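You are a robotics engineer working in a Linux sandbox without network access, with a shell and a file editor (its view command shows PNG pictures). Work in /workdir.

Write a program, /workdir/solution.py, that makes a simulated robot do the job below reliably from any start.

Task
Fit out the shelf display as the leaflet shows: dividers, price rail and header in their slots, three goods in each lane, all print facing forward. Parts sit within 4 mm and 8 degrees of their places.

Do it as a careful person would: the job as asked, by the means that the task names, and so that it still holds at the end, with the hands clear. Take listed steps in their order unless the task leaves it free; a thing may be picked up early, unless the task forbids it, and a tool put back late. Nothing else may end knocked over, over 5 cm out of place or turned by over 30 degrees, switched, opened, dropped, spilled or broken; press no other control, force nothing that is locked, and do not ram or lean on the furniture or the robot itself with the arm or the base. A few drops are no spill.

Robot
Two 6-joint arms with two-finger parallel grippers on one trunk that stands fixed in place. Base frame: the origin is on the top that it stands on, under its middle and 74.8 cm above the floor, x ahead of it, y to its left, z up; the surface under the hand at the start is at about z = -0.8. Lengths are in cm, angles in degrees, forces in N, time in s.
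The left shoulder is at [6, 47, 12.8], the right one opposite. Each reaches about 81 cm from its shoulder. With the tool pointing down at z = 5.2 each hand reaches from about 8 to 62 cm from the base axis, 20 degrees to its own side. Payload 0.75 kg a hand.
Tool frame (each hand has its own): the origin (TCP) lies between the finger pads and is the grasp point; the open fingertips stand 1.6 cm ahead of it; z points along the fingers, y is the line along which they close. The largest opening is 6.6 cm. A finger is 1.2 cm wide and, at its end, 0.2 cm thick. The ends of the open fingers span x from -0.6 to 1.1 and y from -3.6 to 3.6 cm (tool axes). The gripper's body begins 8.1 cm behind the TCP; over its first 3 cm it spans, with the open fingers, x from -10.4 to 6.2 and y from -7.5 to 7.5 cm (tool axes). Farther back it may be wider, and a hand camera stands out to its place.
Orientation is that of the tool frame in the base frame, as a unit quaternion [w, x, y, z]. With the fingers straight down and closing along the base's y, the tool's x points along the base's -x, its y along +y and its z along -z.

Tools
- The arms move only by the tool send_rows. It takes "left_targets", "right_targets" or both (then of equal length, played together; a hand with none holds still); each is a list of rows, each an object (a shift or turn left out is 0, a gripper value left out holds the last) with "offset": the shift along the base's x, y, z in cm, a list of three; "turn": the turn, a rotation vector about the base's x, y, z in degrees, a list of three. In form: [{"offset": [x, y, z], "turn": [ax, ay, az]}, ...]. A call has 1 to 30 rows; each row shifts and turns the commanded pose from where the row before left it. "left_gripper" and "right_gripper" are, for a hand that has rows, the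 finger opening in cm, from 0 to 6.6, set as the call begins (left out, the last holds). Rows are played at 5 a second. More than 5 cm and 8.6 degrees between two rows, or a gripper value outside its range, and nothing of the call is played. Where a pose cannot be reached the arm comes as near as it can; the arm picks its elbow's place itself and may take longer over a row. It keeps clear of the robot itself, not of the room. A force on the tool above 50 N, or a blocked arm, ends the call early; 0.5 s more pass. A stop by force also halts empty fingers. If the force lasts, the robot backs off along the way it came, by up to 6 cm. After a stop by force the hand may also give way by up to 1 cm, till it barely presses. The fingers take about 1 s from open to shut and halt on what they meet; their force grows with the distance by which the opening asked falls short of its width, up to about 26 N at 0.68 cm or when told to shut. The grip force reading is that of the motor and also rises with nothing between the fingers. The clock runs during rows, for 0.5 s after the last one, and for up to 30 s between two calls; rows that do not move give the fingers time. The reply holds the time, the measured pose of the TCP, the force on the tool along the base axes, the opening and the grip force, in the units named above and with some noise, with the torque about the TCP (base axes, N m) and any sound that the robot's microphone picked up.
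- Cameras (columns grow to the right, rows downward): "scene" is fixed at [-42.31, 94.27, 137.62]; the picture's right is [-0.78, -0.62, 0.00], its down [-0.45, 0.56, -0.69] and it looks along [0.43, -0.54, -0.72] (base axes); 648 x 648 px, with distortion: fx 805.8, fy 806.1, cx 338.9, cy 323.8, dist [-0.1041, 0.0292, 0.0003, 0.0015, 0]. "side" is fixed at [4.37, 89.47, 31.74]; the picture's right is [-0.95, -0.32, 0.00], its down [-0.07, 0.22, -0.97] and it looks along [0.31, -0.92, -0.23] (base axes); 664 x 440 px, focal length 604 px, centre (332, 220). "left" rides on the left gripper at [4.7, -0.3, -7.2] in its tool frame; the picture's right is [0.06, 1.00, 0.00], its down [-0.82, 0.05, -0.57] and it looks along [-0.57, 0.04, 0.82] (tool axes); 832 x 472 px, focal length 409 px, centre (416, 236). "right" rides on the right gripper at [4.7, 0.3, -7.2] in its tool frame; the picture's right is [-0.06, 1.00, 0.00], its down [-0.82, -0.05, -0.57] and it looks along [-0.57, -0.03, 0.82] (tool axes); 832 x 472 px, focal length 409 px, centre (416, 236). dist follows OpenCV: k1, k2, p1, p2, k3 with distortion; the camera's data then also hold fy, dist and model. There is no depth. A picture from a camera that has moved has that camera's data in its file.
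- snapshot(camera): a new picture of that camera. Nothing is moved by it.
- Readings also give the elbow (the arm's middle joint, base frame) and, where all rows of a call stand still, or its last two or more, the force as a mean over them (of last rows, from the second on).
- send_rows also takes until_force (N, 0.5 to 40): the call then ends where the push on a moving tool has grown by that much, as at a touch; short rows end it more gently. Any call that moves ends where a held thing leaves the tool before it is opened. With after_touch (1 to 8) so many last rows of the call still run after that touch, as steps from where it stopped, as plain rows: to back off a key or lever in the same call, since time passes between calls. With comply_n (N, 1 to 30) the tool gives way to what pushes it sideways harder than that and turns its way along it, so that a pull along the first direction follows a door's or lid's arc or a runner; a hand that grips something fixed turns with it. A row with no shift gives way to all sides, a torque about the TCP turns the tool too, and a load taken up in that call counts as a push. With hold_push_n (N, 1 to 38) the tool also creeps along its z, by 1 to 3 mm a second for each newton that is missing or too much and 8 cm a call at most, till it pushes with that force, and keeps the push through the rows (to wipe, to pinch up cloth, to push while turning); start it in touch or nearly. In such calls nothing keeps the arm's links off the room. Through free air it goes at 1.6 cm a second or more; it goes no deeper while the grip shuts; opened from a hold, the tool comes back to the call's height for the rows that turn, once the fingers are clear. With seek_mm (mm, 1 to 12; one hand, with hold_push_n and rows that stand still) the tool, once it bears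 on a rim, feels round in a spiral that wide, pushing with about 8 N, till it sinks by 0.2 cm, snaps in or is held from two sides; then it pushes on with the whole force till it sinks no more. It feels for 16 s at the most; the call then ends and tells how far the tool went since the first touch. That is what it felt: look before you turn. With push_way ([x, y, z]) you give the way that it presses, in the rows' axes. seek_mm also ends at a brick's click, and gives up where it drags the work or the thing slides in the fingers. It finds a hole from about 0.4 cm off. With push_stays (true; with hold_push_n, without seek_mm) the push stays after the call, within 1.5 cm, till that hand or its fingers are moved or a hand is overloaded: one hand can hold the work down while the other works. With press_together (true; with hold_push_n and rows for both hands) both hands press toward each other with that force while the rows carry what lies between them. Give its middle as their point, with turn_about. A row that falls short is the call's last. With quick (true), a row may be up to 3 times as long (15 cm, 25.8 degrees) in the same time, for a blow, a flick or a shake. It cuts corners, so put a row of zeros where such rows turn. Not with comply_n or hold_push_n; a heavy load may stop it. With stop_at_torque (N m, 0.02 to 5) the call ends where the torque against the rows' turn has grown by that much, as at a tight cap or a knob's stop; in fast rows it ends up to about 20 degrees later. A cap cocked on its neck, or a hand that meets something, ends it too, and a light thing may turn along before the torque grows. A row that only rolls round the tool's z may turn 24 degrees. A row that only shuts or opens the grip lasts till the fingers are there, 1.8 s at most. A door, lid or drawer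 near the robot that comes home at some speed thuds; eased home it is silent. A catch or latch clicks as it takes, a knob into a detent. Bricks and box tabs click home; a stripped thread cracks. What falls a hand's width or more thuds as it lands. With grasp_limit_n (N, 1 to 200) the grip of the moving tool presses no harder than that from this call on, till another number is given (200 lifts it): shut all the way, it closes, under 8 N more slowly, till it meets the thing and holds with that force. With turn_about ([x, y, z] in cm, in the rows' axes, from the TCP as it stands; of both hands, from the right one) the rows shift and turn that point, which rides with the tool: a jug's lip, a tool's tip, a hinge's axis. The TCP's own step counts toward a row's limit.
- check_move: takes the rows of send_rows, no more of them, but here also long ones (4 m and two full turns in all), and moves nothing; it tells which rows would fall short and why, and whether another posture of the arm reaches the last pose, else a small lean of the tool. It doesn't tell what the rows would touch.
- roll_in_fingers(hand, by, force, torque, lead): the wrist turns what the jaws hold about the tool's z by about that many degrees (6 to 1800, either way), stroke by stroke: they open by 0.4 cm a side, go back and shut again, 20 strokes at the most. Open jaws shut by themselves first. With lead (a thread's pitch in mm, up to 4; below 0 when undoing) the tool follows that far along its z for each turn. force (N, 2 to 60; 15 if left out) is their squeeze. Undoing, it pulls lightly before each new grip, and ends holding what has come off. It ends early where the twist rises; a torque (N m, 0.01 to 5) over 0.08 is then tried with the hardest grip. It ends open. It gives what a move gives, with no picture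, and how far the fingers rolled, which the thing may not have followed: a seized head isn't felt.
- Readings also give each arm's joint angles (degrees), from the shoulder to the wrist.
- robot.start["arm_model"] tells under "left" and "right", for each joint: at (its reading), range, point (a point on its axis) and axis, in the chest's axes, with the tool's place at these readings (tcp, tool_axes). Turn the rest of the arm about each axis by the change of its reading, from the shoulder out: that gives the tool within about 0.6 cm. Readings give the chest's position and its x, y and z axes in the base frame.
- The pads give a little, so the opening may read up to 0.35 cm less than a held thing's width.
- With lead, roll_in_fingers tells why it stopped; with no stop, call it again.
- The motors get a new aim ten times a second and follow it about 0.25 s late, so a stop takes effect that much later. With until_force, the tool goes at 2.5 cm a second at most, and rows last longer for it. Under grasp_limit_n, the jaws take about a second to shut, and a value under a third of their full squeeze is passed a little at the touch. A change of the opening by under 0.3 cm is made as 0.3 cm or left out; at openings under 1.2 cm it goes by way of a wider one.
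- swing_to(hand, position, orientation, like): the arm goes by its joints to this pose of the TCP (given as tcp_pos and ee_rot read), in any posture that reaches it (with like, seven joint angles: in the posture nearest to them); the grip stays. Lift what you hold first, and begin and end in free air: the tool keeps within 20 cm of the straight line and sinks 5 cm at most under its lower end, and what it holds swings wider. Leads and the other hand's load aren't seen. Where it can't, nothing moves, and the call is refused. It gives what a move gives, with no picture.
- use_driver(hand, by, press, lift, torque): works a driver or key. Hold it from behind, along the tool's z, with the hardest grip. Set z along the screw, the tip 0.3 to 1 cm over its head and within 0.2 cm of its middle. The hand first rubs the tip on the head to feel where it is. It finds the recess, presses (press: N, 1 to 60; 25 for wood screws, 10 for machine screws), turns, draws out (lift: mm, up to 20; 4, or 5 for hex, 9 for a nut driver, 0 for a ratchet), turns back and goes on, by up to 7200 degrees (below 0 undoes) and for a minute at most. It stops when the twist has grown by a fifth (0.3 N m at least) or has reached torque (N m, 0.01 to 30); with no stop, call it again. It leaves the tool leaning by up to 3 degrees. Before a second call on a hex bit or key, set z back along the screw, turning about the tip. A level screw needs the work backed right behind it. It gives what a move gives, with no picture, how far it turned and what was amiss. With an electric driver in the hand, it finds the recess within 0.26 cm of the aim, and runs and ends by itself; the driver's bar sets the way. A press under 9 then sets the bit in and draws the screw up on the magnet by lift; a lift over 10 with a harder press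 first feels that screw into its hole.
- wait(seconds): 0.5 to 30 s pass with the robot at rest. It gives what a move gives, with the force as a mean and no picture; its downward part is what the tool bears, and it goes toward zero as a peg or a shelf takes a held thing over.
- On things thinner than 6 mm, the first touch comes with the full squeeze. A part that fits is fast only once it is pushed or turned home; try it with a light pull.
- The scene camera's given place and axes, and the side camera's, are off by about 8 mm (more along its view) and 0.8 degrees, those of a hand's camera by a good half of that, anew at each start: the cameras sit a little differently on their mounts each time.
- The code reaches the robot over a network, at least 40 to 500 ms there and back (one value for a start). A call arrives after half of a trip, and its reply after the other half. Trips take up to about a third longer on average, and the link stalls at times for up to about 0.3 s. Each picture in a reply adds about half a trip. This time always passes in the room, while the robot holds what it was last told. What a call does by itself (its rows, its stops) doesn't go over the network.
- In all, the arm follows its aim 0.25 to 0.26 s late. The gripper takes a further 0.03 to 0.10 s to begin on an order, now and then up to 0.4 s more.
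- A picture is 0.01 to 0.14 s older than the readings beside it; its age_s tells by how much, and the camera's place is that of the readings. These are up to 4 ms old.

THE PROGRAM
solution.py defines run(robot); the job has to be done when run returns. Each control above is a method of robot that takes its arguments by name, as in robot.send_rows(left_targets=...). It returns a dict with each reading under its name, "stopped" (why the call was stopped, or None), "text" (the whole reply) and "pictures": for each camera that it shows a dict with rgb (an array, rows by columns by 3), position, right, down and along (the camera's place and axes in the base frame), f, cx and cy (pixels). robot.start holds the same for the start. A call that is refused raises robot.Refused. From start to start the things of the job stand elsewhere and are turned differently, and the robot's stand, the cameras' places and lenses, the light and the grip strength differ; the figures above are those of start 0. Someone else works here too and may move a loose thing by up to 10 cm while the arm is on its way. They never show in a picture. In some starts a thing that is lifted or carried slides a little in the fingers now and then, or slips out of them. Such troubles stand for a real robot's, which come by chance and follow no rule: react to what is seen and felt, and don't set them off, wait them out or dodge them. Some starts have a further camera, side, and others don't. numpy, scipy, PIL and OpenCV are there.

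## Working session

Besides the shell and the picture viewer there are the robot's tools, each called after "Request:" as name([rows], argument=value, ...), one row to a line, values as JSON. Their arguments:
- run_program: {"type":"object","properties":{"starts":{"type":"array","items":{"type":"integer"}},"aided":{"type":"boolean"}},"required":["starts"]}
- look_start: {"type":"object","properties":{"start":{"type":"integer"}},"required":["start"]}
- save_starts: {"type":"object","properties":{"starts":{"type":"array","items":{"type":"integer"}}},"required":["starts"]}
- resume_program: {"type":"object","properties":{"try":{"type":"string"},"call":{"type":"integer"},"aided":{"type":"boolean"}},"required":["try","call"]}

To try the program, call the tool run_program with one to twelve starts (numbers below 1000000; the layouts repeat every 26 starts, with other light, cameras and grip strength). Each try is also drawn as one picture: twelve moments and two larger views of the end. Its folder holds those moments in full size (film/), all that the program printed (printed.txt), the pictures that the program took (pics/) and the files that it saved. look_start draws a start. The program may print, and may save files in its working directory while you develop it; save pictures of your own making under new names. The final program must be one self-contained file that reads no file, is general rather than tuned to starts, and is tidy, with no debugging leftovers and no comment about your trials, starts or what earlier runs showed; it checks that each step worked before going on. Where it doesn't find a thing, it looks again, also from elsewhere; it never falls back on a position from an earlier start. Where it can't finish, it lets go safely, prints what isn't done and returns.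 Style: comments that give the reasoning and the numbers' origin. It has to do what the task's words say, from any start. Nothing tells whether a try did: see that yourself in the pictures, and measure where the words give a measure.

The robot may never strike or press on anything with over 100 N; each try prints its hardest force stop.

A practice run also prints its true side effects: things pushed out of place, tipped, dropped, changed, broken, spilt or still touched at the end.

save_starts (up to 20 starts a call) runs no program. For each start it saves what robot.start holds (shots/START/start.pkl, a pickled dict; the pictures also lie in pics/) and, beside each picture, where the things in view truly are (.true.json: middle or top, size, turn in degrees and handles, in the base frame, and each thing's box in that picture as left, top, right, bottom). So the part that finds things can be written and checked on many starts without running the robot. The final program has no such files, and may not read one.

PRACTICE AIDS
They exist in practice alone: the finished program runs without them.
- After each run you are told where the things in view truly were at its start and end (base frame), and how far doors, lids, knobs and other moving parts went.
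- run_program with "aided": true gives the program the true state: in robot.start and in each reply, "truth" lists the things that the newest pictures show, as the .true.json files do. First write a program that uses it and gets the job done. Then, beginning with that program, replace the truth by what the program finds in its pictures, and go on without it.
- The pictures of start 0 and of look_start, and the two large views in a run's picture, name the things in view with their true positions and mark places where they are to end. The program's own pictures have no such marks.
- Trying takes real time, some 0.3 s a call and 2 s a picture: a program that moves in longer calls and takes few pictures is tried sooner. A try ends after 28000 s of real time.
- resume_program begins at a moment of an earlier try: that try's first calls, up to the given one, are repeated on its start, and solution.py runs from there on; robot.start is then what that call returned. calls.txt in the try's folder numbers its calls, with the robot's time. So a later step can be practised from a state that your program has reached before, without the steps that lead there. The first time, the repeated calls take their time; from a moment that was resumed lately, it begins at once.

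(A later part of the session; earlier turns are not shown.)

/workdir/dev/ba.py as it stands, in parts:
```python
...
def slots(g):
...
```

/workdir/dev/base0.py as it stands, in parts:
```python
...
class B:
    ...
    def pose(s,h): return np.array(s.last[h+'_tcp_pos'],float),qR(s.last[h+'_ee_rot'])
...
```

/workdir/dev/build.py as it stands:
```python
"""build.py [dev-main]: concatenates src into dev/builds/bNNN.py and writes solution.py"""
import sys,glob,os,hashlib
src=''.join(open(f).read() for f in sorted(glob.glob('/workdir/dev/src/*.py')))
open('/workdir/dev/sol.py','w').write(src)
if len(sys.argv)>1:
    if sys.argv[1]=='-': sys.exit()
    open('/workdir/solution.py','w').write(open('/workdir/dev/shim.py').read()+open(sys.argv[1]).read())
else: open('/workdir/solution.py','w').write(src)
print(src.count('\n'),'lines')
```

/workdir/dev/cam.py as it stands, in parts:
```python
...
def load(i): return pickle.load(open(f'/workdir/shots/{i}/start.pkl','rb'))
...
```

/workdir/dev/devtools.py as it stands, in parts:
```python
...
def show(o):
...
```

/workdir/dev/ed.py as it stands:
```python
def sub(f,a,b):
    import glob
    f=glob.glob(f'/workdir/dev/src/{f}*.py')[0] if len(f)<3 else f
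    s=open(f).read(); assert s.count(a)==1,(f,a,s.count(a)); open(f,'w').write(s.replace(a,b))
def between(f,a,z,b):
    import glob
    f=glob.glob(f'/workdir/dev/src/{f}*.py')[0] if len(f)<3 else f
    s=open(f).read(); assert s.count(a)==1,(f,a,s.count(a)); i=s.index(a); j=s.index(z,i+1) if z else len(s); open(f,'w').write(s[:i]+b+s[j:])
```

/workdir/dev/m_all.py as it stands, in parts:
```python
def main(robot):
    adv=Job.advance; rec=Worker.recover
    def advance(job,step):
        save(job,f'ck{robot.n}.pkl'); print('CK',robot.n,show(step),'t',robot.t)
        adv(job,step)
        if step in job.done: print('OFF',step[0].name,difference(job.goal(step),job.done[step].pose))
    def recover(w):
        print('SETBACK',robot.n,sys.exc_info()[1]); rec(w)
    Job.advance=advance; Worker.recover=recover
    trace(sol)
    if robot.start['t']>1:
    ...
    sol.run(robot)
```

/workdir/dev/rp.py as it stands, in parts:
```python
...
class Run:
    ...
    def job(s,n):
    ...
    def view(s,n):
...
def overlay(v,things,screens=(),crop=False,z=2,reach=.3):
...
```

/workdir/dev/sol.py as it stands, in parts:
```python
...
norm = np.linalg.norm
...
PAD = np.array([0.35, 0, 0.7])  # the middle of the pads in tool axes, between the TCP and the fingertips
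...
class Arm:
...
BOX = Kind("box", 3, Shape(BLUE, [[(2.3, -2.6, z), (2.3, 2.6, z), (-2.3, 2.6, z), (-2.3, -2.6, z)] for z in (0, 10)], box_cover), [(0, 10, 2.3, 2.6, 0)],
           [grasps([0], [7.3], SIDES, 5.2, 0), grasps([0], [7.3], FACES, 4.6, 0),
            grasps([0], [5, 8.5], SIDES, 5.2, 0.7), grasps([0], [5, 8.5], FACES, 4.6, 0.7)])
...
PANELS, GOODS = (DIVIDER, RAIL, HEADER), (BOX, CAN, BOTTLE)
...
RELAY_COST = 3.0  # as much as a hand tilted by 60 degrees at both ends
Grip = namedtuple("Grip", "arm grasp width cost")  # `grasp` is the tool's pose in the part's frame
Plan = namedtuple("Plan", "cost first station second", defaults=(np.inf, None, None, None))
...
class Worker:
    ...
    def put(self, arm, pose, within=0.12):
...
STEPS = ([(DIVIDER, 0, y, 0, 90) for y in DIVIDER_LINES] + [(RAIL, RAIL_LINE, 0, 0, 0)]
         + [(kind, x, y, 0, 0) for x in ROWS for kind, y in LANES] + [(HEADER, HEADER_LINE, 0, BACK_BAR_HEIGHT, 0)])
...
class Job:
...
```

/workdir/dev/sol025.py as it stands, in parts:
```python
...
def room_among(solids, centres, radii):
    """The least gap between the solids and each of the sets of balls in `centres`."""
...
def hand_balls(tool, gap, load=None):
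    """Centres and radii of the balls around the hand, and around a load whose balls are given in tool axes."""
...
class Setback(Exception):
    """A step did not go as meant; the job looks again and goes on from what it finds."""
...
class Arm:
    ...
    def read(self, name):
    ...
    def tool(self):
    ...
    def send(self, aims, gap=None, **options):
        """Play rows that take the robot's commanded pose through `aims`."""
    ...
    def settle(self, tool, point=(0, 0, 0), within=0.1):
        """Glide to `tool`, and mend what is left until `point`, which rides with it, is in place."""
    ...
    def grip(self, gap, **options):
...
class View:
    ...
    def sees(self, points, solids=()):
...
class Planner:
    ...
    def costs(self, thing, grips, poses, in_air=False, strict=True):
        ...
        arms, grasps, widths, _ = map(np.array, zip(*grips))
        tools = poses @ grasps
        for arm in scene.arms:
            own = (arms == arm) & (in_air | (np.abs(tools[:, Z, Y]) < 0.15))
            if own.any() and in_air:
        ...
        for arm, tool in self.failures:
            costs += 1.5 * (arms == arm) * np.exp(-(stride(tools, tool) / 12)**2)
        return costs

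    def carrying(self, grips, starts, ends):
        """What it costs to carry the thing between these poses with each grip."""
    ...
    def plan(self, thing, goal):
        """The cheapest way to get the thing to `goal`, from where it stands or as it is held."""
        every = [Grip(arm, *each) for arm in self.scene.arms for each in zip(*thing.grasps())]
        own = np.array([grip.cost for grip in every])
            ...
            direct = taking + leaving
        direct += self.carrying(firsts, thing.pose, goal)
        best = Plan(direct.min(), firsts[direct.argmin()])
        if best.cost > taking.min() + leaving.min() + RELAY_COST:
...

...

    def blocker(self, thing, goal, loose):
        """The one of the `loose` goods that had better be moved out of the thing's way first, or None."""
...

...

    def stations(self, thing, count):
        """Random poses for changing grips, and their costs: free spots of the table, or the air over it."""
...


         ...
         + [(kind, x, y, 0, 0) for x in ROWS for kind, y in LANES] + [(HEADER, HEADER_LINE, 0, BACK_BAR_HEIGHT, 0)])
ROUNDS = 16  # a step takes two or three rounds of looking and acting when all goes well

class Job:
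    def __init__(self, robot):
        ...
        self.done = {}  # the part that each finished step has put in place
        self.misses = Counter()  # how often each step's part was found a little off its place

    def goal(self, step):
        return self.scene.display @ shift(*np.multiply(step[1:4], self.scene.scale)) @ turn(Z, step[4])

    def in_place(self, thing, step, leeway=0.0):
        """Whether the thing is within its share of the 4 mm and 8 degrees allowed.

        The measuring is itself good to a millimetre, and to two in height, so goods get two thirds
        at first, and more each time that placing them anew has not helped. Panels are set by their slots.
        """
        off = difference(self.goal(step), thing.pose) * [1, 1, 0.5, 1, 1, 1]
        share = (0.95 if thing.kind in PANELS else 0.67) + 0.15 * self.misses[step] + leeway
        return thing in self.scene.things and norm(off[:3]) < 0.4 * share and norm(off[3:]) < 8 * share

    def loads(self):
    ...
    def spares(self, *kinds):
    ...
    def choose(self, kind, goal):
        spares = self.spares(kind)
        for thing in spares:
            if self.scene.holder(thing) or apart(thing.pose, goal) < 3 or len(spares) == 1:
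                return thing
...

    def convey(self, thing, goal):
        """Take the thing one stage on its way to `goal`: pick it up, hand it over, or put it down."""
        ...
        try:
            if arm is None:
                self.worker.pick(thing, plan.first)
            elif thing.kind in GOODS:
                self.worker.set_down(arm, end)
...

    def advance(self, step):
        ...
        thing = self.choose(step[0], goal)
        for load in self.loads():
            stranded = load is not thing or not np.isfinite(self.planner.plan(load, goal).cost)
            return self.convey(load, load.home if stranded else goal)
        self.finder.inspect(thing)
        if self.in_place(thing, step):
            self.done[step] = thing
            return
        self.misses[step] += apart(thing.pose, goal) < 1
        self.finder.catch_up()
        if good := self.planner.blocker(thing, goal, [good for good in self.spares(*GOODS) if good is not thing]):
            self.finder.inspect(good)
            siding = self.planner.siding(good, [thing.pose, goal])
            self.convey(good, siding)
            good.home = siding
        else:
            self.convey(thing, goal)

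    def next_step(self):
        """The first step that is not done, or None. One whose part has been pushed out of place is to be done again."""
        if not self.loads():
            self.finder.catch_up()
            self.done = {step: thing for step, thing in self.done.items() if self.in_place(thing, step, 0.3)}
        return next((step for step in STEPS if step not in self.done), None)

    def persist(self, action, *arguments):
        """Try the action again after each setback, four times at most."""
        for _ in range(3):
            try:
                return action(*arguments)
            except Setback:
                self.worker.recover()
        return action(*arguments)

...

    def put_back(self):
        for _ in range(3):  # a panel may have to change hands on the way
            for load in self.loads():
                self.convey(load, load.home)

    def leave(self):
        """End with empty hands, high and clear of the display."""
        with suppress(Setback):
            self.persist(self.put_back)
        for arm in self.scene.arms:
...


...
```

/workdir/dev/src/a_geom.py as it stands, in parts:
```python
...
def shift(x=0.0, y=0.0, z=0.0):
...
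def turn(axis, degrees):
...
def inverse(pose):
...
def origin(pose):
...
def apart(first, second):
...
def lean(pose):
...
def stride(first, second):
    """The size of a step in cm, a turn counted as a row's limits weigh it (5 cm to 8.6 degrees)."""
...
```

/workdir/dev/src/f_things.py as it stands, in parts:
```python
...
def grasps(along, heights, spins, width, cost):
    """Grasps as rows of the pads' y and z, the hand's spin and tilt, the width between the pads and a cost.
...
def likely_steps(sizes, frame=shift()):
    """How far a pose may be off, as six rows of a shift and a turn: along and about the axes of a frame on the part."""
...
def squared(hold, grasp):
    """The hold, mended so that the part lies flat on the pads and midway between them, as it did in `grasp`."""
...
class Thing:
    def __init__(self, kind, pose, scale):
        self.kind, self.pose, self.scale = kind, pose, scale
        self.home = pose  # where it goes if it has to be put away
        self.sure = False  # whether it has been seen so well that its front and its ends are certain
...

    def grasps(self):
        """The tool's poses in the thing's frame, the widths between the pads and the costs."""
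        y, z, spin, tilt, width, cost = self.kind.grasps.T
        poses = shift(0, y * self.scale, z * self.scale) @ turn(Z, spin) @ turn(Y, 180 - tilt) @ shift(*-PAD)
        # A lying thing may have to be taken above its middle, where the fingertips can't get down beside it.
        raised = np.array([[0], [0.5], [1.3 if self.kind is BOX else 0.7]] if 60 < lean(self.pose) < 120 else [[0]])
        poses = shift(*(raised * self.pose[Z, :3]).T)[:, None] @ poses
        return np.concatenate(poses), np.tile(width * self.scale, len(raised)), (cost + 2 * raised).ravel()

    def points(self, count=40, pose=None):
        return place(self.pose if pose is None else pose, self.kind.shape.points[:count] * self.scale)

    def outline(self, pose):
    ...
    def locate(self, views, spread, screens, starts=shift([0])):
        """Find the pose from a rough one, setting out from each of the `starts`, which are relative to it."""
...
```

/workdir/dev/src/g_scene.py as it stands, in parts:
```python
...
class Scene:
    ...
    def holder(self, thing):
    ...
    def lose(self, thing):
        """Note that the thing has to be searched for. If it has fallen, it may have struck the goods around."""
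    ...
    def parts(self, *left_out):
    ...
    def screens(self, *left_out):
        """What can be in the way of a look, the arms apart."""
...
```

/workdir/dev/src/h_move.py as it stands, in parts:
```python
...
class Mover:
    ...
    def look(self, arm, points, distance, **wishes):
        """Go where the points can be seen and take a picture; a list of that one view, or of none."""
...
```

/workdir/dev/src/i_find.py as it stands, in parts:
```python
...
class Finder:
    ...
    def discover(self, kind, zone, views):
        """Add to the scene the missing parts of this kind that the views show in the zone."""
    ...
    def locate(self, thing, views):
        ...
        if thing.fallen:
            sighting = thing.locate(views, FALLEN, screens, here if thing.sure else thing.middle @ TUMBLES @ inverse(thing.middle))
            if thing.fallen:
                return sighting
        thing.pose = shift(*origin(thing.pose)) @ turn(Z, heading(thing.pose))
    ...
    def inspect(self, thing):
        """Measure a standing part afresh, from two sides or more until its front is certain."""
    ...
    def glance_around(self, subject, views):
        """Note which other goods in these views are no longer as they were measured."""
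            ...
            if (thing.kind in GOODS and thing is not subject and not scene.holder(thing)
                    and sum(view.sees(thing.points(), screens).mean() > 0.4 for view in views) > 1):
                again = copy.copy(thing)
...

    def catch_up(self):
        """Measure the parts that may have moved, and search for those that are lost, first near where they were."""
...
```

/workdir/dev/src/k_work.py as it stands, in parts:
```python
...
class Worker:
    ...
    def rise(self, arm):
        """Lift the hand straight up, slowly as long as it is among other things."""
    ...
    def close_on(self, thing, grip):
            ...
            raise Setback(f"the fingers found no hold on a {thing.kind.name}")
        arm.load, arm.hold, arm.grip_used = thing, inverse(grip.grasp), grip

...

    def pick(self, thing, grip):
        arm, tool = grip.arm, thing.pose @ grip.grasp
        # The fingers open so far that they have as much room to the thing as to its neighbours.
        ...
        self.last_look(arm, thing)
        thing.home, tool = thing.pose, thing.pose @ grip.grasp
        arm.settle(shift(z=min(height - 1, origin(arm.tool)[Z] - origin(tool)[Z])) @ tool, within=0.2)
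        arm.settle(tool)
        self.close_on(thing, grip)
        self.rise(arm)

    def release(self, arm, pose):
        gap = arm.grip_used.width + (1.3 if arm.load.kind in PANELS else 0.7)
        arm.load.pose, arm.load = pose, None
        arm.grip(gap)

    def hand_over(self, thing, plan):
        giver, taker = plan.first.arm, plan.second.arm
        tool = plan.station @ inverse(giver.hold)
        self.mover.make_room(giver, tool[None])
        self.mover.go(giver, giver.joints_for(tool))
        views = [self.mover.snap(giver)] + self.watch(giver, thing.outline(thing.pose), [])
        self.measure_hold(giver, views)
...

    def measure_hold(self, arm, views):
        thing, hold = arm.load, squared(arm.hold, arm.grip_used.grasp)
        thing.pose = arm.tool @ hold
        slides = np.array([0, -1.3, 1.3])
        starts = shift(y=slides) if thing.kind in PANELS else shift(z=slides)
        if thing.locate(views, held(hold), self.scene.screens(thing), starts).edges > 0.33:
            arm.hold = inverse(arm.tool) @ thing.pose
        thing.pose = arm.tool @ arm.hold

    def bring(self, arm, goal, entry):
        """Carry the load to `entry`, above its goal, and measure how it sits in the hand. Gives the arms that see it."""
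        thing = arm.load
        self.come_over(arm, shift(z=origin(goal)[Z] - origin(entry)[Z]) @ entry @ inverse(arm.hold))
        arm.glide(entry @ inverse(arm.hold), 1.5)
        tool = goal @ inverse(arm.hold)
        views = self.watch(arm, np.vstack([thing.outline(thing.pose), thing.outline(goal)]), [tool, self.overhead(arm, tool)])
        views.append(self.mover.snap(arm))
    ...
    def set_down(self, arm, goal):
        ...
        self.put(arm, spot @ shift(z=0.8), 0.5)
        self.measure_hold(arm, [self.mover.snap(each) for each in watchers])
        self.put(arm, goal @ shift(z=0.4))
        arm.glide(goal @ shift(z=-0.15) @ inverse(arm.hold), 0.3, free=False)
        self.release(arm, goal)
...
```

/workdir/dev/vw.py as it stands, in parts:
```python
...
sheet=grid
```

```bash
cd /workdir/dev; cat > e2.py <<'E'
from ed import *
between('f','''    def grasps(self):''','''    def points(self''','''    def grasps(self):
        """The ways to take the thing: the tool's pose in its frame, the width between the pads and a cost."""
        y, z, spin, tilt, width, cost = self.kind.grasps.T
        poses = shift(0, y * self.scale, z * self.scale) @ turn(Z, spin) @ turn(Y, 180 - tilt) @ shift(*-PAD)
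        centres, radii = hand_balls(poses, width)
        usable = (self.kind in PANELS) | ((centres[..., Z] - radii).min(-1) > 0.5)  # a good has to be stood on its foot
        # A lying good may have to be taken above its middle, where the fingertips can't get down beside it.
        raises = (0, 0.5, 1.3 if self.kind is BOX else 0.7) if 60 < lean(self.pose) < 120 and self.fallen else (0,)
        return [(shift(*up * self.pose[Z, :3]) @ poses[k], width[k] * self.scale, cost[k] + 2 * up)
                for up in raises for k in np.flatnonzero(usable)]

''')
sub('j',"for each in zip(*thing.grasps())]","for each in thing.grasps()]")
sub('j',"(np.abs(tools[:, Z, Y]) < 0.15))","(askew < 0.6))")
sub('j',"""        tools = poses @ grasps
""","""        tools = poses @ grasps
        askew = np.abs(tools[:, Z, Y]) * (not in_air)  # beside a thing that rests, the pads had best be level
""")
sub('j',"own = (arms == arm) & (in_air | (askew < 0.6))","own = (arms == arm) & (askew < 0.6)")
sub('j',"""/ 12)**2)
        return costs
""","""/ 12)**2)
        return costs + 5 * askew
""")
sub('j','''        every = [Grip(''','''        if thing.kind in GOODS and room_among(self.scene.parts(thing), thing.points(200, goal), 0) < -0.5:
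            return Plan()
        every = [Grip(''')
sub('j','''        direct += self.carrying(firsts, thing.pose, goal)
''','''        # A good that lies is first stood up in the open, as it may swivel in the fingers on the way.
        direct += np.inf if thing.fallen and lean(thing.pose) > 30 else self.carrying(firsts, thing.pose, goal)
''')
between('j',"    def blocker(self","    def stations(self",'''    def blocker(self, thing, goal, spares):
        """The good that has to be moved out of the thing's way first, or None. `spares` are also moved for mere ease."""
        scene, things, cost = self.scene, self.scene.things, self.plan(thing, goal).cost
        if cost < 3 * RELAY_COST:
            return None
        goods = [good for good in (spares if np.isfinite(cost) else things) if good.kind in GOODS and good is not thing]
        try:
            for good in sorted(goods, key=lambda good: min(apart(good.pose, thing.pose), apart(good.pose, goal)))[:6]:
                scene.things = [other for other in scene.things if other is not good]
                if self.plan(thing, goal).cost + 1.5 * RELAY_COST < cost:
                    return good
            return None
        finally:
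            scene.things = things

    def siding(self, good, *places):
        """A free spot for the good, out of the way of work at these places."""
        spots, costs = self.stations(good, 300)
        costs += sum(np.maximum(20 - apart(spots, each), 0) for each in places)
        return min(spots[np.argsort(costs)[:40:5]], key=lambda spot: self.plan(good, spot).cost)

''')
# --- worker
sub('k',"arm.load, arm.hold, arm.grip_used = thing, inverse(grip.grasp), grip","arm.load, arm.hold, arm.grip_used = thing, squared(inverse(arm.tool) @ thing.pose, grip.grasp), grip")
sub('k',"    def pick(self, thing, grip):\n","    def take(self, thing, grip):\n")
between('k',"        thing.home, tool = thing.pose","    def release(",'''        thing.home, tool = thing.pose, thing.pose @ grip.grasp
        way = np.eye(3)[Z] - tool[Z, Y] * tool[:3, Y]  # along the pads, as steeply as can be
        arm.settle(shift(*way / way[Z] * min(height - 1, origin(arm.tool)[Z] - origin(tool)[Z])) @ tool, within=0.2)
        arm.settle(tool)
        self.close_on(thing, grip)

    def pick(self, thing, grip):
        self.take(thing, grip)
        self.rise(grip.arm)

    def nudge(self, good, grip, goal):
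        """Shift a good that stands nearly right. Over so short a way, the arm's own errors cancel."""
        change = goal @ inverse(good.pose)
        self.take(good, grip)
        self.land(grip.arm, change @ good.home)

''')
between('k',"    def measure_hold(","    def bring(",'''    def measure_hold(self, arm, views):
        """Find how the load sits in the hand. It can slide and swivel between the pads, but do little else."""
        thing, hold = arm.load, squared(arm.hold, arm.grip_used.grasp)
        pads, slides = inverse(hold) @ shift(*PAD), np.array([0, -1.3, 1.3])
        # The hand's own camera looks along the load, so that it can't tell a swivel by itself.
        spread = likely_steps([0.6, 0.06, 0.6, 0.4, 6 if len(views) > 1 else 0.7, 0.4], pads)
        nearby = shift(y=slides) if thing.kind in PANELS else shift(z=slides)
        swivelled = pads @ turn(Y, np.arange(-60, 61, 12)) @ inverse(pads)
        for starts in (nearby, swivelled)[:len(views)]:
            thing.pose = arm.tool @ hold
            if thing.locate(views, spread, self.scene.screens(thing), starts).edges > 0.33:
                arm.hold = inverse(arm.tool) @ thing.pose
                break
        thing.pose = arm.tool @ arm.hold

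''')
sub('k','''        self.put(arm, goal @ shift(z=0.4))
''','''        self.land(arm, goal)

    def land(self, arm, goal):
        self.put(arm, goal @ shift(z=0.4))
''')
sub('k','''for each in watchers])
        self.land''','''for each in watchers])
        self.land''')
# --- finder
sub('i',"view.sees(thing.points(), screens).mean() > 0.4 for view","view.sees(thing.points(), screens).mean() > 0.25 for view")
sub('i','''    def catch_up(self):''','''    def review(self):
        """Look over all goods once more, from several sides."""
        points, views = np.vstack([thing.points(10) for thing in self.scene.things if thing.kind in GOODS]), []
        for _ in range(4):
            views += self.look(points, (24, 40), elevation=(40, 75), earlier=views)
        self.glance_around(None, views)

    def catch_up(self):''')
# --- job
sub('l',"ROUNDS = 16","ROUNDS = 24")
sub('l',"""a little off its place
""","""a little off its place
        self.reviewed = False  # whether all goods have been looked over since anything was last handled
""")
sub('l',"""    def in_place(self, thing, step, leeway=0.0):""","""    def in_place(self, thing, step):""")
sub('l',"""at first, and more each time that placing them anew has not helped. Panels are set by their slots.""","""at first, and more each time that shifting them has not helped. Panels are set by their slots.""")
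sub('l',"""share = (0.95 if thing.kind in PANELS else 0.67) + 0.15 * self.misses[step] + leeway""","""share = (0.95 if thing.kind in PANELS else 0.62) + 0.1 * self.misses[step]
        if step in self.done:
            share = max(share + 0.1, 0.9)""")
sub('l',"if self.scene.holder(thing) or apart(thing.pose, goal) < 3 or len(spares) == 1:","if thing.fallen or apart(thing.pose, goal) < 3 or len(spares) == 1:")
sub('l',"""        spares = self.spares(kind)
        for thing in spares:""","""        spares = [load for load in self.loads() if load.kind is kind] or self.spares(kind)
        for thing in spares:""")
sub('l',"""        try:
            if arm is None:
""","""        self.reviewed = False
        try:
            if arm is None and thing.kind in GOODS and plan.second is None and stride(thing.pose, goal) < 6 and apart(thing.pose, goal) < 1.5:
                self.worker.nudge(thing, plan.first, goal)
            elif arm is None:
""")
between('l',"        for load in self.loads():\n            stranded","    def persist(",'''        for load in self.loads():
            wanted = load is thing and np.isfinite(self.planner.plan(load, goal).cost)
            return self.convey(load, goal) if wanted else self.put_away(load)
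        self.finder.inspect(thing)
        if self.in_place(thing, step):
            self.done[step] = thing
            return
        self.misses[step] += apart(thing.pose, goal) < 1
        self.finder.catch_up()
        if good := self.planner.blocker(thing, goal, self.spares(*GOODS)):
            self.finder.inspect(good)
            siding = self.planner.siding(good, good.pose, thing.pose, goal)
            self.convey(good, siding)
            self.convey(good, siding)
        else:
            self.convey(thing, goal)

    def put_away(self, load):
        """Take a load a stage back: a panel to where it came from, a good to a free spot."""
        self.convey(load, load.home if load.kind in PANELS else self.planner.siding(load))

    def next_step(self):
        """The first step that is not done, or None. One whose part has been pushed out of place is to be done again."""
        if not self.loads():
            if len(self.done) >= len(STEPS) - 1 and not self.reviewed:  # before the header is in the way, and after
                self.finder.review()
                self.reviewed = True
            self.finder.catch_up()
            self.done = {step: thing for step, thing in self.done.items() if self.in_place(thing, step)}
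        return next((step for step in STEPS if step not in self.done), None)

''')
sub('l',"""    def put_back(self):""","""    def empty_hands(self):""")
sub('l',"self.convey(load, load.home)\n\n    def leave","self.put_away(load)\n\n    def leave")
sub('l',"self.persist(self.put_back)","self.persist(self.empty_hands)")
sub('f',"self.home = pose  # where it goes if it has to be put away","self.home = pose  # where it was last taken from")
E
PYTHONPATH=. python3 e2.py; python3 build.py m_all.py; sed -n '/^def stride/,/^def /p' src/a_geom.py; cat > t26.py <<'E'
from rp import *
R=Run('025_start8'); j=R.job(421); s=j.scene; s.lost=[]; j.finder.random=np.random.default_rng(2)
th=s.arms[1].load; s.arms[1].load=None; s.lose(th)
V=[R.view(n) for n in (429,431,434,436,438)]
x,y,_=origin(inverse(s.bench)@shift(34,-7,0))
loc=Finder.locate
def l(f,t,v):
    a=show(t.pose@t.middle); r=loc(f,t,v); print(a,show(r),show(t.pose@t.middle)); return r
Finder.locate=l
t=time.time(); j.finder.discover(BOX,((x-15,x+15),(y-15,y+15)),V); print(time.time()-t)
th=s.things[-1]
sheet([overlay(v,[th],s.screens(th),crop=True) for v in V],'a',5,1)
t=time.time();print(show(j.planner.plan(th,j.goal(STEPS[8]))),time.time()-t)
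E
python3 t26.py
```

```text
2129 lines
def stride(first, second):
    """The size of a step in cm, a turn counted as a row's limits weigh it (5 cm to 8.6 degrees)."""
    return np.maximum(apart(first, second), norm(rotation_between(first, second), axis=-1) * 5 / 8.6)


# Link lengths as they follow from the joint points in robot.start["arm_model"]. The upper
# arm is L-shaped: 30 cm up, then 5.96 cm forward to the elbow.
UPPER_ARM, ELBOW_STEP, FOREARM, HAND = 30.0, 5.955, 30.0, 19.97
UPPER_SPAN = np.hypot(UPPER_ARM, ELBOW_STEP)
JOINT_AXES = (Z, Y, Y, Z, Y, Z)


def link_poses(seats, joints):
<35.12 -14.37 1.79 h-167.5 l134.7> [0.533,0.401,0.036] <34.98 -13.75 2.26 h-10.7 l100.8>
2.371025323867798
[13.027,[right,<0.00 0.72 8.40 h90.0 l140.0>,4.377,0.700],<29.89 -22.87 -0.97 h19.0 l0.0>,[right,<0.22 0.00 7.70 h0.0 l170.0>,4.948,0.000]] 0.19327449798583984
```

View /workdir/view/a.png

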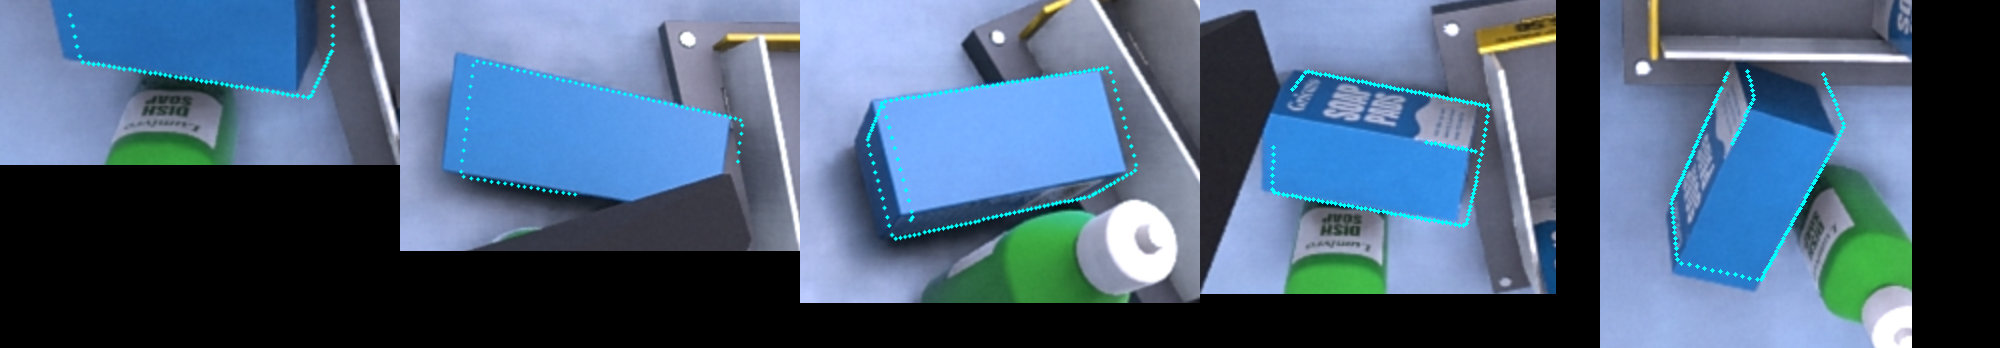

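```bash
cd /workdir/dev; cat > e3.py <<'E'
from ed import *
sub('i','''            sighting = thing.locate(views, FALLEN, screens, here if thing.sure else thing.middle @ TUMBLES @ inverse(thing.middle))
''','''            thing.locate(views, FALLEN, screens, here if thing.sure else thing.middle @ TUMBLES @ inverse(thing.middle))
            sighting = thing.locate(views, FALLEN / 2, screens, shift(z=np.linspace(-1.5, 1.5, 7)))
''')
E
PYTHONPATH=. python3 e3.py; cat > m_drop.py <<'E'
import re as _re
exec(open('/workdir/dev/m_all.py').read().replace('def main(','def main0('))
def main(robot):
    rng=np.random.default_rng(int(_re.findall(r'start(\d+)',os.getcwd())[0])+int(robot.start['t'])); send=Arm.send; st={'n':0}
    def send2(arm,aims,gap=None,**o):
        if arm.load is not None and arm.load.kind in GOODS and len(aims)>8 and gap is None and not arm.load.fallen and st['n']<4 and robot.start['t']<1:
            d=origin(aims[-1])-origin(aims[0])
            if rng.uniform()<(norm(d[:2])+(.6 if d[2]<0 else .15)*abs(d[2]))/75:
                k=rng.integers(2,len(aims)-4); st['n']+=1
                send(arm,aims[:k]); send(arm,aims[k:k+2],6.6); print('DROP',robot.n,show(arm.load),show(inverse(JOB[0].scene.bench)@arm.load.pose))
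                send(arm,[arm.aim],0); raise Setback('dev drop')
        send(arm,aims,gap,**o)
    Arm.send=send2
    JOB=[]; init=Job.__init__
    def init2(j,r): init(j,r); JOB.append(j)
    Job.__init__=init2
    main0(robot)
E
python3 build.py m_drop.py; python3 t26.py; cat shim.py; rm -rf ../runs/0[01]* ../runs/02[24]* ../runs/*/pics
```

```text
2130 lines
<35.12 -14.37 1.79 h-167.5 l134.7> [0.688,0.519,0.102] <34.86 -14.32 2.21 h-10.7 l99.0>
2.898355007171631
[9.923,[right,<-0.00 0.31 8.81 h-90.0 l130.0>,4.377,0.700],<27.17 -21.00 -0.97 h-139.0 l0.0>,[right,<-0.47 0.00 7.58 h180.0 l170.0>,4.948,0.000]] 0.16820335388183594
import os
os.environ['OPENBLAS_NUM_THREADS']='1'
import sys,pickle,time,traceback
sys.path.insert(0,'/workdir/dev')
import sol
from sol import *
from devtools import *
def run(robot):
    rec=Recorder(robot)
    try: main(rec)
    except BaseException:
        traceback.print_exc(file=sys.stdout); print(traceback.format_exc()[-500:],file=rec.stdout)
    finally: rec.close()
```

Request:
run_program(starts=[3,7,9,10,11,13,14,15], aided=true)

```text
start 3: the program ran to its end; ended at 2539 s after 1011 calls; force stops 0; side effects: none; picture: runs/026_start3/film.png
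truly, at the start (base frame, cm): shelf divider middle [25.9, 37.6, 3.5], turned 5.0 degrees; shelf divider middle [26.2, 33.5, 3.5], turned 5.0 degrees; shelf divider middle [26.6, 29.4, 3.5], turned 5.0 degrees; shelf divider middle [26.9, 25.2, 3.5], turned 5.0 degrees; price rail middle [38.9, 32.5, 2.3], turned -85.0 degrees; header board middle [43.8, 32.9, 10.8], turned -85.0 degrees; dish soap bottle middle [30.1, -39.7, 7.2], turned 22.0 degrees; dish soap bottle middle [18.6, -32.7, 7.2], turned 168.0 degrees; dish soap bottle middle [25.1, -23.5, 7.2], turned -139.0 degrees; scouring powder can middle [12.8, -2.8, 6.0], turned 63.0 degrees; scouring powder can middle [35.0, -18.1, 6.0], turned 138.0 degrees; scouring powder can middle [44.6, -17.6, 6.0], turned 58.0 degrees; soap pad box middle [43.4, -39.8, 5.0], turned -13.0 degrees; soap pad box middle [20.1, -14.4, 5.0], turned 56.0 degrees; soap pad box middle [52.7, -33.8, 5.0], turned -7.0 degrees; leaflet middle [59.5, 2.1, 12.9], turned -85.0 degrees
truly, at the end (base frame, cm): shelf divider middle [33.5, 13.2, 3.5], turned 5.0 degrees; shelf divider middle [35.2, -7.5, 3.5], turned 5.0 degrees; shelf divider middle [34.0, 6.7, 3.5], turned 5.0 degrees; shelf divider middle [34.6, -0.1, 3.5], turned 5.0 degrees; price rail middle [25.9, 2.3, 2.3], turned -85.0 degrees; header board middle [43.8, 32.9, 10.8], turned -85.0 degrees; dish soap bottle middle [30.1, -39.7, 7.2], turned 22.0 degrees; dish soap bottle middle [33.7, 9.8, 8.8], turned -84.0 degrees; dish soap bottle middle [38.9, 10.3, 8.8], turned -85.0 degrees; scouring powder can middle [32.9, 3.5, 3.9], turned -88.0 degrees; scouring powder can middle [13.2, 6.0, 6.0], turned 165.0 degrees; scouring powder can middle [44.6, -17.6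, 6.0], turned 58.0 degrees; soap pad box middle [43.4, -39.8, 5.0], turned -13.0 degrees; soap pad box middle [33.1, -24.2, 5.0], turned -103.0 degrees; soap pad box middle [40.1, -3.3, 6.6], turned -85.0 degrees

start 7: the program ran to its end; ended at 2413 s after 1086 calls; force stops 0; side effects: none; picture: runs/026_start7/film.png
truly, at the start (base frame, cm): shelf divider middle [15.0, 32.3, 3.3], turned 14.0 degrees; shelf divider middle [15.9, 28.5, 3.3], turned 14.0 degrees; shelf divider middle [16.9, 24.7, 3.3], turned 14.0 degrees; shelf divider middle [17.8, 20.9, 3.3], turned 14.0 degrees; price rail middle [28.7, 29.7, 2.3], turned -76.0 degrees; header board middle [33.2, 30.9, 10.3], turned -76.0 degrees; dish soap bottle middle [19.8, -11.7, 6.8], turned 95.0 degrees; dish soap bottle middle [10.3, -19.9, 6.8], turned 14.0 degrees; dish soap bottle middle [38.7, -38.6, 6.8], turned 148.0 degrees; scouring powder can middle [53.9, -30.3, 5.8], turned -6.0 degrees; scouring powder can middle [43.2, -29.1, 5.8], turned 169.0 degrees; scouring powder can middle [18.0, -40.2, 5.8], turned -47.0 degrees; soap pad box middle [29.3, -20.6, 4.8], turned 177.0 degrees; soap pad box middle [43.0, -8.1, 4.8], turned 112.0 degrees; soap pad box middle [20.2, -23.9, 4.8], turned 96.0 degrees; red price ticket middle [16.4, 85.1, 2.6], turned -76.0 degrees
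truly, at the end (base frame, cm): shelf divider middle [26.4, 9.2, 3.3], turned 14.0 degrees; shelf divider middle [28.0, 3.0, 3.3], turned 14.0 degrees; shelf divider middle [31.2, -9.6, 3.3], turned 14.0 degrees; shelf divider middle [29.6, -3.1, 3.4], turned 14.0 degrees; price rail middle [21.1, -2.1, 2.3], turned -76.0 degrees; header board middle [36.9, 1.9, 10.3], turned -76.0 degrees; dish soap bottle middle [22.4, 5.1, 8.4], turned -76.0 degrees; dish soap bottle middle [32.0, 7.4, 8.4], turned -77.0 degrees; dish soap bottle middle [27.3, 6.0, 8.4], turned -76.0 degrees; scouring powder can middle [28.7, 0.0, 7.3], turned -75.0 degrees; scouring powder can middle [33.8, 1.1, 7.3], turned -76.0 degrees; scouring powder can middle [23.8, -1.3, 7.3], turned -76.0 degrees; soap pad box middle [35.1, -5.2, 6.3], turned -76.0 degrees; soap pad box middle [25.3, -7.6, 6.3], turned -77.0 degrees; soap pad box middle [30.4, -6.4, 6.3], turned -76.0 degrees

start 9: the program ran to its end; ended at 2372 s after 1005 calls; force stops 0; side effects: sd pads was dropped, not set down; sd powder was dropped, not set down; sd powder was dropped, not set down; picture: runs/026_start9/film.png
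truly, at the start (base frame, cm): shelf divider middle [26.4, 34.6, 3.5], turned 3.0 degrees; shelf divider middle [26.6, 30.5, 3.5], turned 3.0 degrees; shelf divider middle [26.8, 26.5, 3.5], turned 3.0 degrees; shelf divider middle [27.0, 22.4, 3.5], turned 3.0 degrees; price rail middle [39.2, 29.2, 2.4], turned -87.0 degrees; header board middle [44.1, 29.5, 10.6], turned -87.0 degrees; dish soap bottle middle [28.3, -43.7, 7.1], turned -178.0 degrees; dish soap bottle middle [47.3, -31.7, 7.1], turned -159.0 degrees; dish soap bottle middle [17.7, -6.7, 7.1], turned 32.0 degrees; scouring powder can middle [21.2, -35.9, 6.0], turned -148.0 degrees; scouring powder can middle [39.6, -36.4, 6.0], turned -163.0 degrees; scouring powder can middle [44.7, -47.8, 6.0], turned -103.0 degrees; soap pad box middle [26.6, -23.8, 4.9], turned 74.0 degrees; soap pad box middle [34.5, -18.1, 4.9], turned 130.0 degrees; soap pad box middle [44.4, -22.4, 4.9], turned -145.0 degrees; leaflet middle [60.5, -3.8, 12.9], turned -88.0 degrees
truly, at the end (base frame, cm): shelf divider middle [33.2, 9.9, 3.5], turned 3.0 degrees; shelf divider middle [33.6, 3.2, 3.5], turned 3.0 degrees; shelf divider middle [34.4, -10.4, 3.5], turned 3.0 degrees; shelf divider middle [34.0, -3.2, 3.5], turned 3.0 degrees; price rail middle [25.6, -0.6, 2.4], turned -87.0 degrees; header board middle [42.5, 0.4, 10.6], turned -87.0 degrees; dish soap bottle middle [28.5, 6.3, 8.7], turned -86.0 degrees; dish soap bottle middle [33.5, 6.4, 8.7], turned -87.0 degrees; dish soap bottle middle [38.6, 6.8, 8.7], turned -87.0 degrees; scouring powder can middle [28.4, -0.5, 7.6], turned -88.0 degrees; scouring powder can middle [38.8, 0.2, 7.6], turned -87.0 degrees; scouring powder can middle [33.9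, -0.2, 7.6], turned -86.0 degrees; soap pad box middle [29.1, -7.0, 6.6], turned -87.0 degrees; soap pad box middle [34.2, -6.8, 6.6], turned -86.0 degrees; soap pad box middle [39.3, -6.6, 6.6], turned -87.0 degrees; leaflet middle [60.5, -3.8, 12.9], turned -88.0 degrees

start 10: the program ran to its end; ended at 5098 s after 1832 calls; force stops 0; side effects: hd leaflet was pushed out of place; sd powder was dropped, not set down; picture: runs/026_start10/film.png
truly, at the start (base frame, cm): shelf divider middle [23.3, 33.5, 3.0], turned 9.0 degrees; shelf divider middle [23.9, 29.7, 3.0], turned 9.0 degrees; shelf divider middle [24.5, 26.0, 3.0], turned 9.0 degrees; shelf divider middle [25.0, 22.2, 3.0], turned 9.0 degrees; price rail middle [36.8, 29.7, 2.0], turned -81.0 degrees; header board middle [41.3, 30.4, 9.7], turned -81.0 degrees; dish soap bottle middle [44.6, -36.5, 6.4], turned 26.0 degrees; dish soap bottle middle [19.9, -9.2, 6.4], turned 48.0 degrees; dish soap bottle middle [33.7, -18.4, 6.4], turned -81.0 degrees; scouring powder can middle [11.1, 0.8, 5.3], turned 79.0 degrees; scouring powder can middle [21.9, -18.2, 5.3], turned -165.0 degrees; scouring powder can middle [48.9, -49.9, 5.3], turned -166.0 degrees; soap pad box middle [33.5, -37.0, 4.4], turned 20.0 degrees; soap pad box middle [54.3, -28.0, 4.4], turned -142.0 degrees; soap pad box middle [42.2, -20.4, 4.4], turned -20.0 degrees; leaflet middle [59.2, 0.8, 13.4], turned -81.0 degrees
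truly, at the end (base frame, cm): shelf divider middle [32.5, 9.3, 3.0], turned 9.0 degrees; shelf divider middle [33.5, 2.9, 3.0], turned 9.0 degrees; shelf divider middle [34.4, -3.1, 3.0], turned 9.0 degrees; shelf divider middle [35.4, -9.6, 3.0], turned 9.0 degrees; price rail middle [26.3, -1.2, 2.0], turned -82.0 degrees; header board middle [41.9, 1.2, 9.7], turned -81.0 degrees; dish soap bottle middle [28.1, 5.5, 7.9], turned -82.0 degrees; dish soap bottle middle [37.8, 7.0, 7.9], turned -83.0 degrees; dish soap bottle middle [33.2, 6.3, 7.9], turned -81.0 degrees; scouring powder can middle [33.8, 0.1, 6.9], turned -82.0 degrees; scouring powder can middle [38.9, 0.9, 6.9], turned -82.0 degrees; scouring powder can middle [29.3, -0.7, 6.9], turned 98.0 degrees; soap pad box middle [30.0, -6.7, 5.9], turned -81.0 degrees; soap pad box middle [34.8, -6.0, 5.9], turned -81.0 degrees; soap pad box middle [39.8, -5.2, 5.9], turned -79.0 degrees

start 11: the program ran to its end; ended at 2650 s after 997 calls; force stops 0; side effects: sd pads was dropped, not set down; sd powder was dropped, not set down; sd soap was dropped, not set down; picture: runs/026_start11/film.png
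truly, at the start (base frame, cm): shelf divider middle [19.5, 36.3, 3.4], turned 12.0 degrees; shelf divider middle [20.4, 32.4, 3.4], turned 12.0 degrees; shelf divider middle [21.2, 28.4, 3.4], turned 12.0 degrees; shelf divider middle [22.0, 24.5, 3.4], turned 12.0 degrees; price rail middle [33.1, 33.0, 2.3], turned -78.0 degrees; header board middle [37.8, 34.0, 10.5], turned -78.0 degrees; dish soap bottle middle [34.9, -39.6, 7.0], turned 18.0 degrees; dish soap bottle middle [40.4, -46.0, 7.0], turned -93.0 degrees; dish soap bottle middle [45.3, -25.2, 7.0], turned 33.0 degrees; scouring powder can middle [7.4, -10.9, 5.9], turned 97.0 degrees; scouring powder can middle [24.4, -29.5, 5.9], turned -159.0 degrees; scouring powder can middle [42.7, -13.2, 5.9], turned 38.0 degrees; soap pad box middle [17.8, -3.3, 4.9], turned -151.0 degrees; soap pad box middle [23.2, -19.9, 4.9], turned -97.0 degrees; soap pad box middle [59.9, -28.3, 4.9], turned 124.0 degrees; leaflet middle [56.4, 5.0, 12.8], turned -79.0 degrees
truly, at the end (base frame, cm): shelf divider middle [30.1, 12.9, 3.4], turned 12.0 degrees; shelf divider middle [31.5, 6.4, 3.4], turned 12.0 degrees; shelf divider middle [32.9, -0.1, 3.4], turned 12.0 degrees; shelf divider middle [34.3, -6.5, 3.4], turned 12.0 degrees; price rail middle [24.2, 1.5, 2.3], turned -78.0 degrees; header board middle [37.8, 34.0, 10.5], turned -78.0 degrees; dish soap bottle middle [34.9, -39.6, 7.0], turned 18.0 degrees; dish soap bottle middle [9.3, -5.4, 2.1], turned -81.0 degrees; dish soap bottle middle [35.9, 10.9, 8.6], turned -78.0 degrees; scouring powder can middle [7.4, -11.0, 5.9], turned 97.0 degrees; scouring powder can middle [37.3, 4.3, 7.5], turned -78.0 degrees; scouring powder can middle [42.7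, -13.2, 5.9], turned 38.0 degrees; soap pad box middle [33.5, -3.1, 6.5], turned -78.0 degrees; soap pad box middle [38.7, -2.2, 6.5], turned -78.0 degrees; soap pad box middle [59.9, -28.3, 4.9], turned 124.0 degrees; leaflet middle [56.4, 5.0, 12.8], turned -79.0 degrees

start 13: the program ran to its end; ended at 2926 s after 1249 calls; force stops 0; side effects: none; picture: runs/026_start13/film.png
truly, at the start (base frame, cm): shelf divider middle [26.8, 33.3, 2.6], turned 2.0 degrees; shelf divider middle [27.0, 29.4, 2.6], turned 2.0 degrees; shelf divider middle [27.1, 25.6, 2.6], turned 2.0 degrees; shelf divider middle [27.3, 21.7, 2.6], turned 2.0 degrees; price rail middle [39.7, 28.0, 1.5], turned -88.0 degrees; header board middle [44.4, 28.2, 9.4], turned -88.0 degrees; dish soap bottle middle [21.8, -12.0, 6.0], turned -123.0 degrees; dish soap bottle middle [55.6, -32.2, 6.0], turned -6.0 degrees; dish soap bottle middle [25.6, -20.1, 6.0], turned 12.0 degrees; scouring powder can middle [30.4, -28.9, 4.9], turned 45.0 degrees; scouring powder can middle [6.4, -23.8, 4.9], turned 134.0 degrees; scouring powder can middle [45.1, -39.7, 4.9], turned -93.0 degrees; soap pad box middle [21.5, -32.5, 4.0], turned -141.0 degrees; soap pad box middle [22.1, -46.5, 4.0], turned -46.0 degrees; soap pad box middle [44.2, -48.2, 4.0], turned 57.0 degrees; leaflet middle [58.6, -3.6, 12.6], turned -90.0 degrees
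truly, at the end (base frame, cm): shelf divider middle [33.4, 8.3, 2.6], turned 3.0 degrees; shelf divider middle [33.7, 2.0, 2.6], turned 2.0 degrees; shelf divider middle [34.0, -4.4, 2.6], turned 2.0 degrees; shelf divider middle [34.3, -10.8, 2.6], turned 2.0 degrees; price rail middle [26.0, -1.5, 1.5], turned -88.0 degrees; header board middle [42.2, -0.9, 9.4], turned -88.0 degrees; dish soap bottle middle [38.3, 5.4, 7.5], turned -87.0 degrees; dish soap bottle middle [33.5, 5.2, 7.5], turned -88.0 degrees; dish soap bottle middle [28.7, 5.0, 7.5], turned -86.0 degrees; scouring powder can middle [33.9, -1.3, 6.5], turned -88.0 degrees; scouring powder can middle [28.8, -1.6, 6.5], turned -89.0 degrees; scouring powder can middle [39.0, -1.0, 6.5], turned -85.0 degrees; soap pad box middle [29.3, -7.9, 5.5], turned -88.0 degrees; soap pad box middle [39.2, -7.4, 5.5], turned -87.0 degrees; soap pad box middle [34.4, -7.8, 5.5], turned -88.0 degrees; leaflet middle [58.6, -3.6, 12.6], turned -90.0 degrees

start 14: the program ran to its end; ended at 2445 s after 1077 calls; force stops 0; side effects: none; picture: runs/026_start14/film.png
truly, at the start (base frame, cm): shelf divider middle [30.7, 28.4, 2.9], turned 1.0 degrees; shelf divider middle [30.7, 24.4, 2.9], turned 1.0 degrees; shelf divider middle [30.8, 20.4, 2.9], turned 1.0 degrees; shelf divider middle [30.9, 16.5, 2.9], turned 1.0 degrees; price rail middle [43.4, 22.7, 1.8], turned -89.0 degrees; header board middle [48.1, 22.7, 9.9], turned -89.0 degrees; dish soap bottle middle [45.8, -30.3, 6.5], turned -154.0 degrees; dish soap bottle middle [20.0, -44.0, 6.5], turned 88.0 degrees; dish soap bottle middle [42.9, -50.7, 6.5], turned 13.0 degrees; scouring powder can middle [5.2,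 -30.2, 5.4], turned -101.0 degrees; scouring powder can middle [34.4, -34.4, 5.4], turned 22.0 degrees; scouring powder can middle [15.5, -18.2, 5.4], turned -161.0 degrees; soap pad box middle [24.5, -8.2, 4.4], turned -6.0 degrees; soap pad box middle [19.5, -29.6, 4.4], turned 2.0 degrees; soap pad box middle [33.1, -46.0, 4.4], turned 136.0 degrees; leaflet middle [61.9, -9.0, 13.7], turned -89.0 degrees
truly, at the end (base frame, cm): shelf divider middle [36.6, 3.6, 2.9], turned 1.0 degrees; shelf divider middle [36.9, -9.5, 2.9], turned 1.0 degrees; shelf divider middle [37.0, -16.3, 2.9], turned 1.0 degrees; shelf divider middle [36.8, -3.4, 2.9], turned 1.0 degrees; price rail middle [28.7, -6.6, 1.8], turned -89.0 degrees; header board middle [48.1, 22.7, 9.9], turned -89.0 degrees; dish soap bottle middle [45.9, -30.3, 6.5], turned -153.0 degrees; dish soap bottle middle [20.0, -44.0, 6.5], turned 88.0 degrees; dish soap bottle middle [39.8, 0.0, 4.0], turned -24.0 degrees; scouring powder can middle [5.2, -30.2, 5.4], turned -101.0 degrees; scouring powder can middle [18.6, -7.5, 5.4], turned 102.0 degrees; scouring powder can middle [15.5, -18.2, 5.4], turned -161.0 degrees; soap pad box middle [14.3, 9.8, 4.4], turned 61.0 degrees; soap pad box middle [22.0, -27.0, 4.4], turned -113.0 degrees; soap pad box middle [33.1, -46.0, 4.4], turned 136.0 degrees; leaflet middle [61.9, -9.0, 13.7], turned -89.0 degrees

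start 15: the program ran to its end; ended at 2124 s after 973 calls; force stops 0; side effects: sd powder was dropped, not set down; sd powder was dropped, not set down; picture: runs/026_start15/film.png
truly, at the start (base frame, cm): shelf divider middle [23.8, 36.7, 2.9], turned 9.0 degrees; shelf divider middle [24.5, 32.5, 2.9], turned 9.0 degrees; shelf divider middle [25.1, 28.2, 2.9], turned 9.0 degrees; shelf divider middle [25.8, 24.0, 2.9], turned 9.0 degrees; price rail middle [37.1, 32.3, 1.7], turned -81.0 degrees; header board middle [42.2, 33.0, 10.5], turned -81.0 degrees; dish soap bottle middle [44.4, -16.6, 6.7], turned 12.0 degrees; dish soap bottle middle [9.9, -32.2, 6.7], turned 37.0 degrees; dish soap bottle middle [12.9, -5.8, 6.7], turned 171.0 degrees; scouring powder can middle [50.9, -31.9, 5.5], turned 166.0 degrees; scouring powder can middle [37.3, -43.7, 5.5], turned -138.0 degrees; scouring powder can middle [35.9, -18.8, 5.5], turned -64.0 degrees; soap pad box middle [36.1, -29.7, 4.5], turned -93.0 degrees; soap pad box middle [57.5, -42.8, 4.5], turned -164.0 degrees; soap pad box middle [14.9, -16.8, 4.5], turned 131.0 degrees; leaflet middle [58.3, 2.0, 12.0], turned -82.0 degrees
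truly, at the end (base frame, cm): shelf divider middle [33.1, 13.0, 2.9], turned 9.0 degrees; shelf divider middle [34.2, 6.1, 2.9], turned 9.0 degrees; shelf divider middle [35.3, -1.0, 2.9], turned 9.0 degrees; shelf divider middle [36.4, -8.0, 2.9], turned 9.0 degrees; price rail middle [26.1, 1.3, 1.7], turned -81.0 degrees; header board middle [43.7, 3.9, 10.5], turned -81.0 degrees; dish soap bottle middle [33.7, 9.6, 8.4], turned -79.0 degrees; dish soap bottle middle [28.1, 8.6, 8.4], turned -84.0 degrees; dish soap bottle middle [39.2, 10.2, 8.4], turned -81.0 degrees; scouring powder can middle [29.3, 1.9, 7.3], turned -81.0 degrees; scouring powder can middle [34.6, 2.7, 7.3], turned -79.0 degrees; scouring powder can middle [40.2, 3.4, 7.3], turned -81.0 degrees; soap pad box middle [41.4, -3.7, 6.2], turned -81.0 degrees; soap pad box middle [35.8, -4.5, 6.2], turned -81.0 degrees; soap pad box middle [30.2, -5.3, 6.2], turned -82.0 degrees
```

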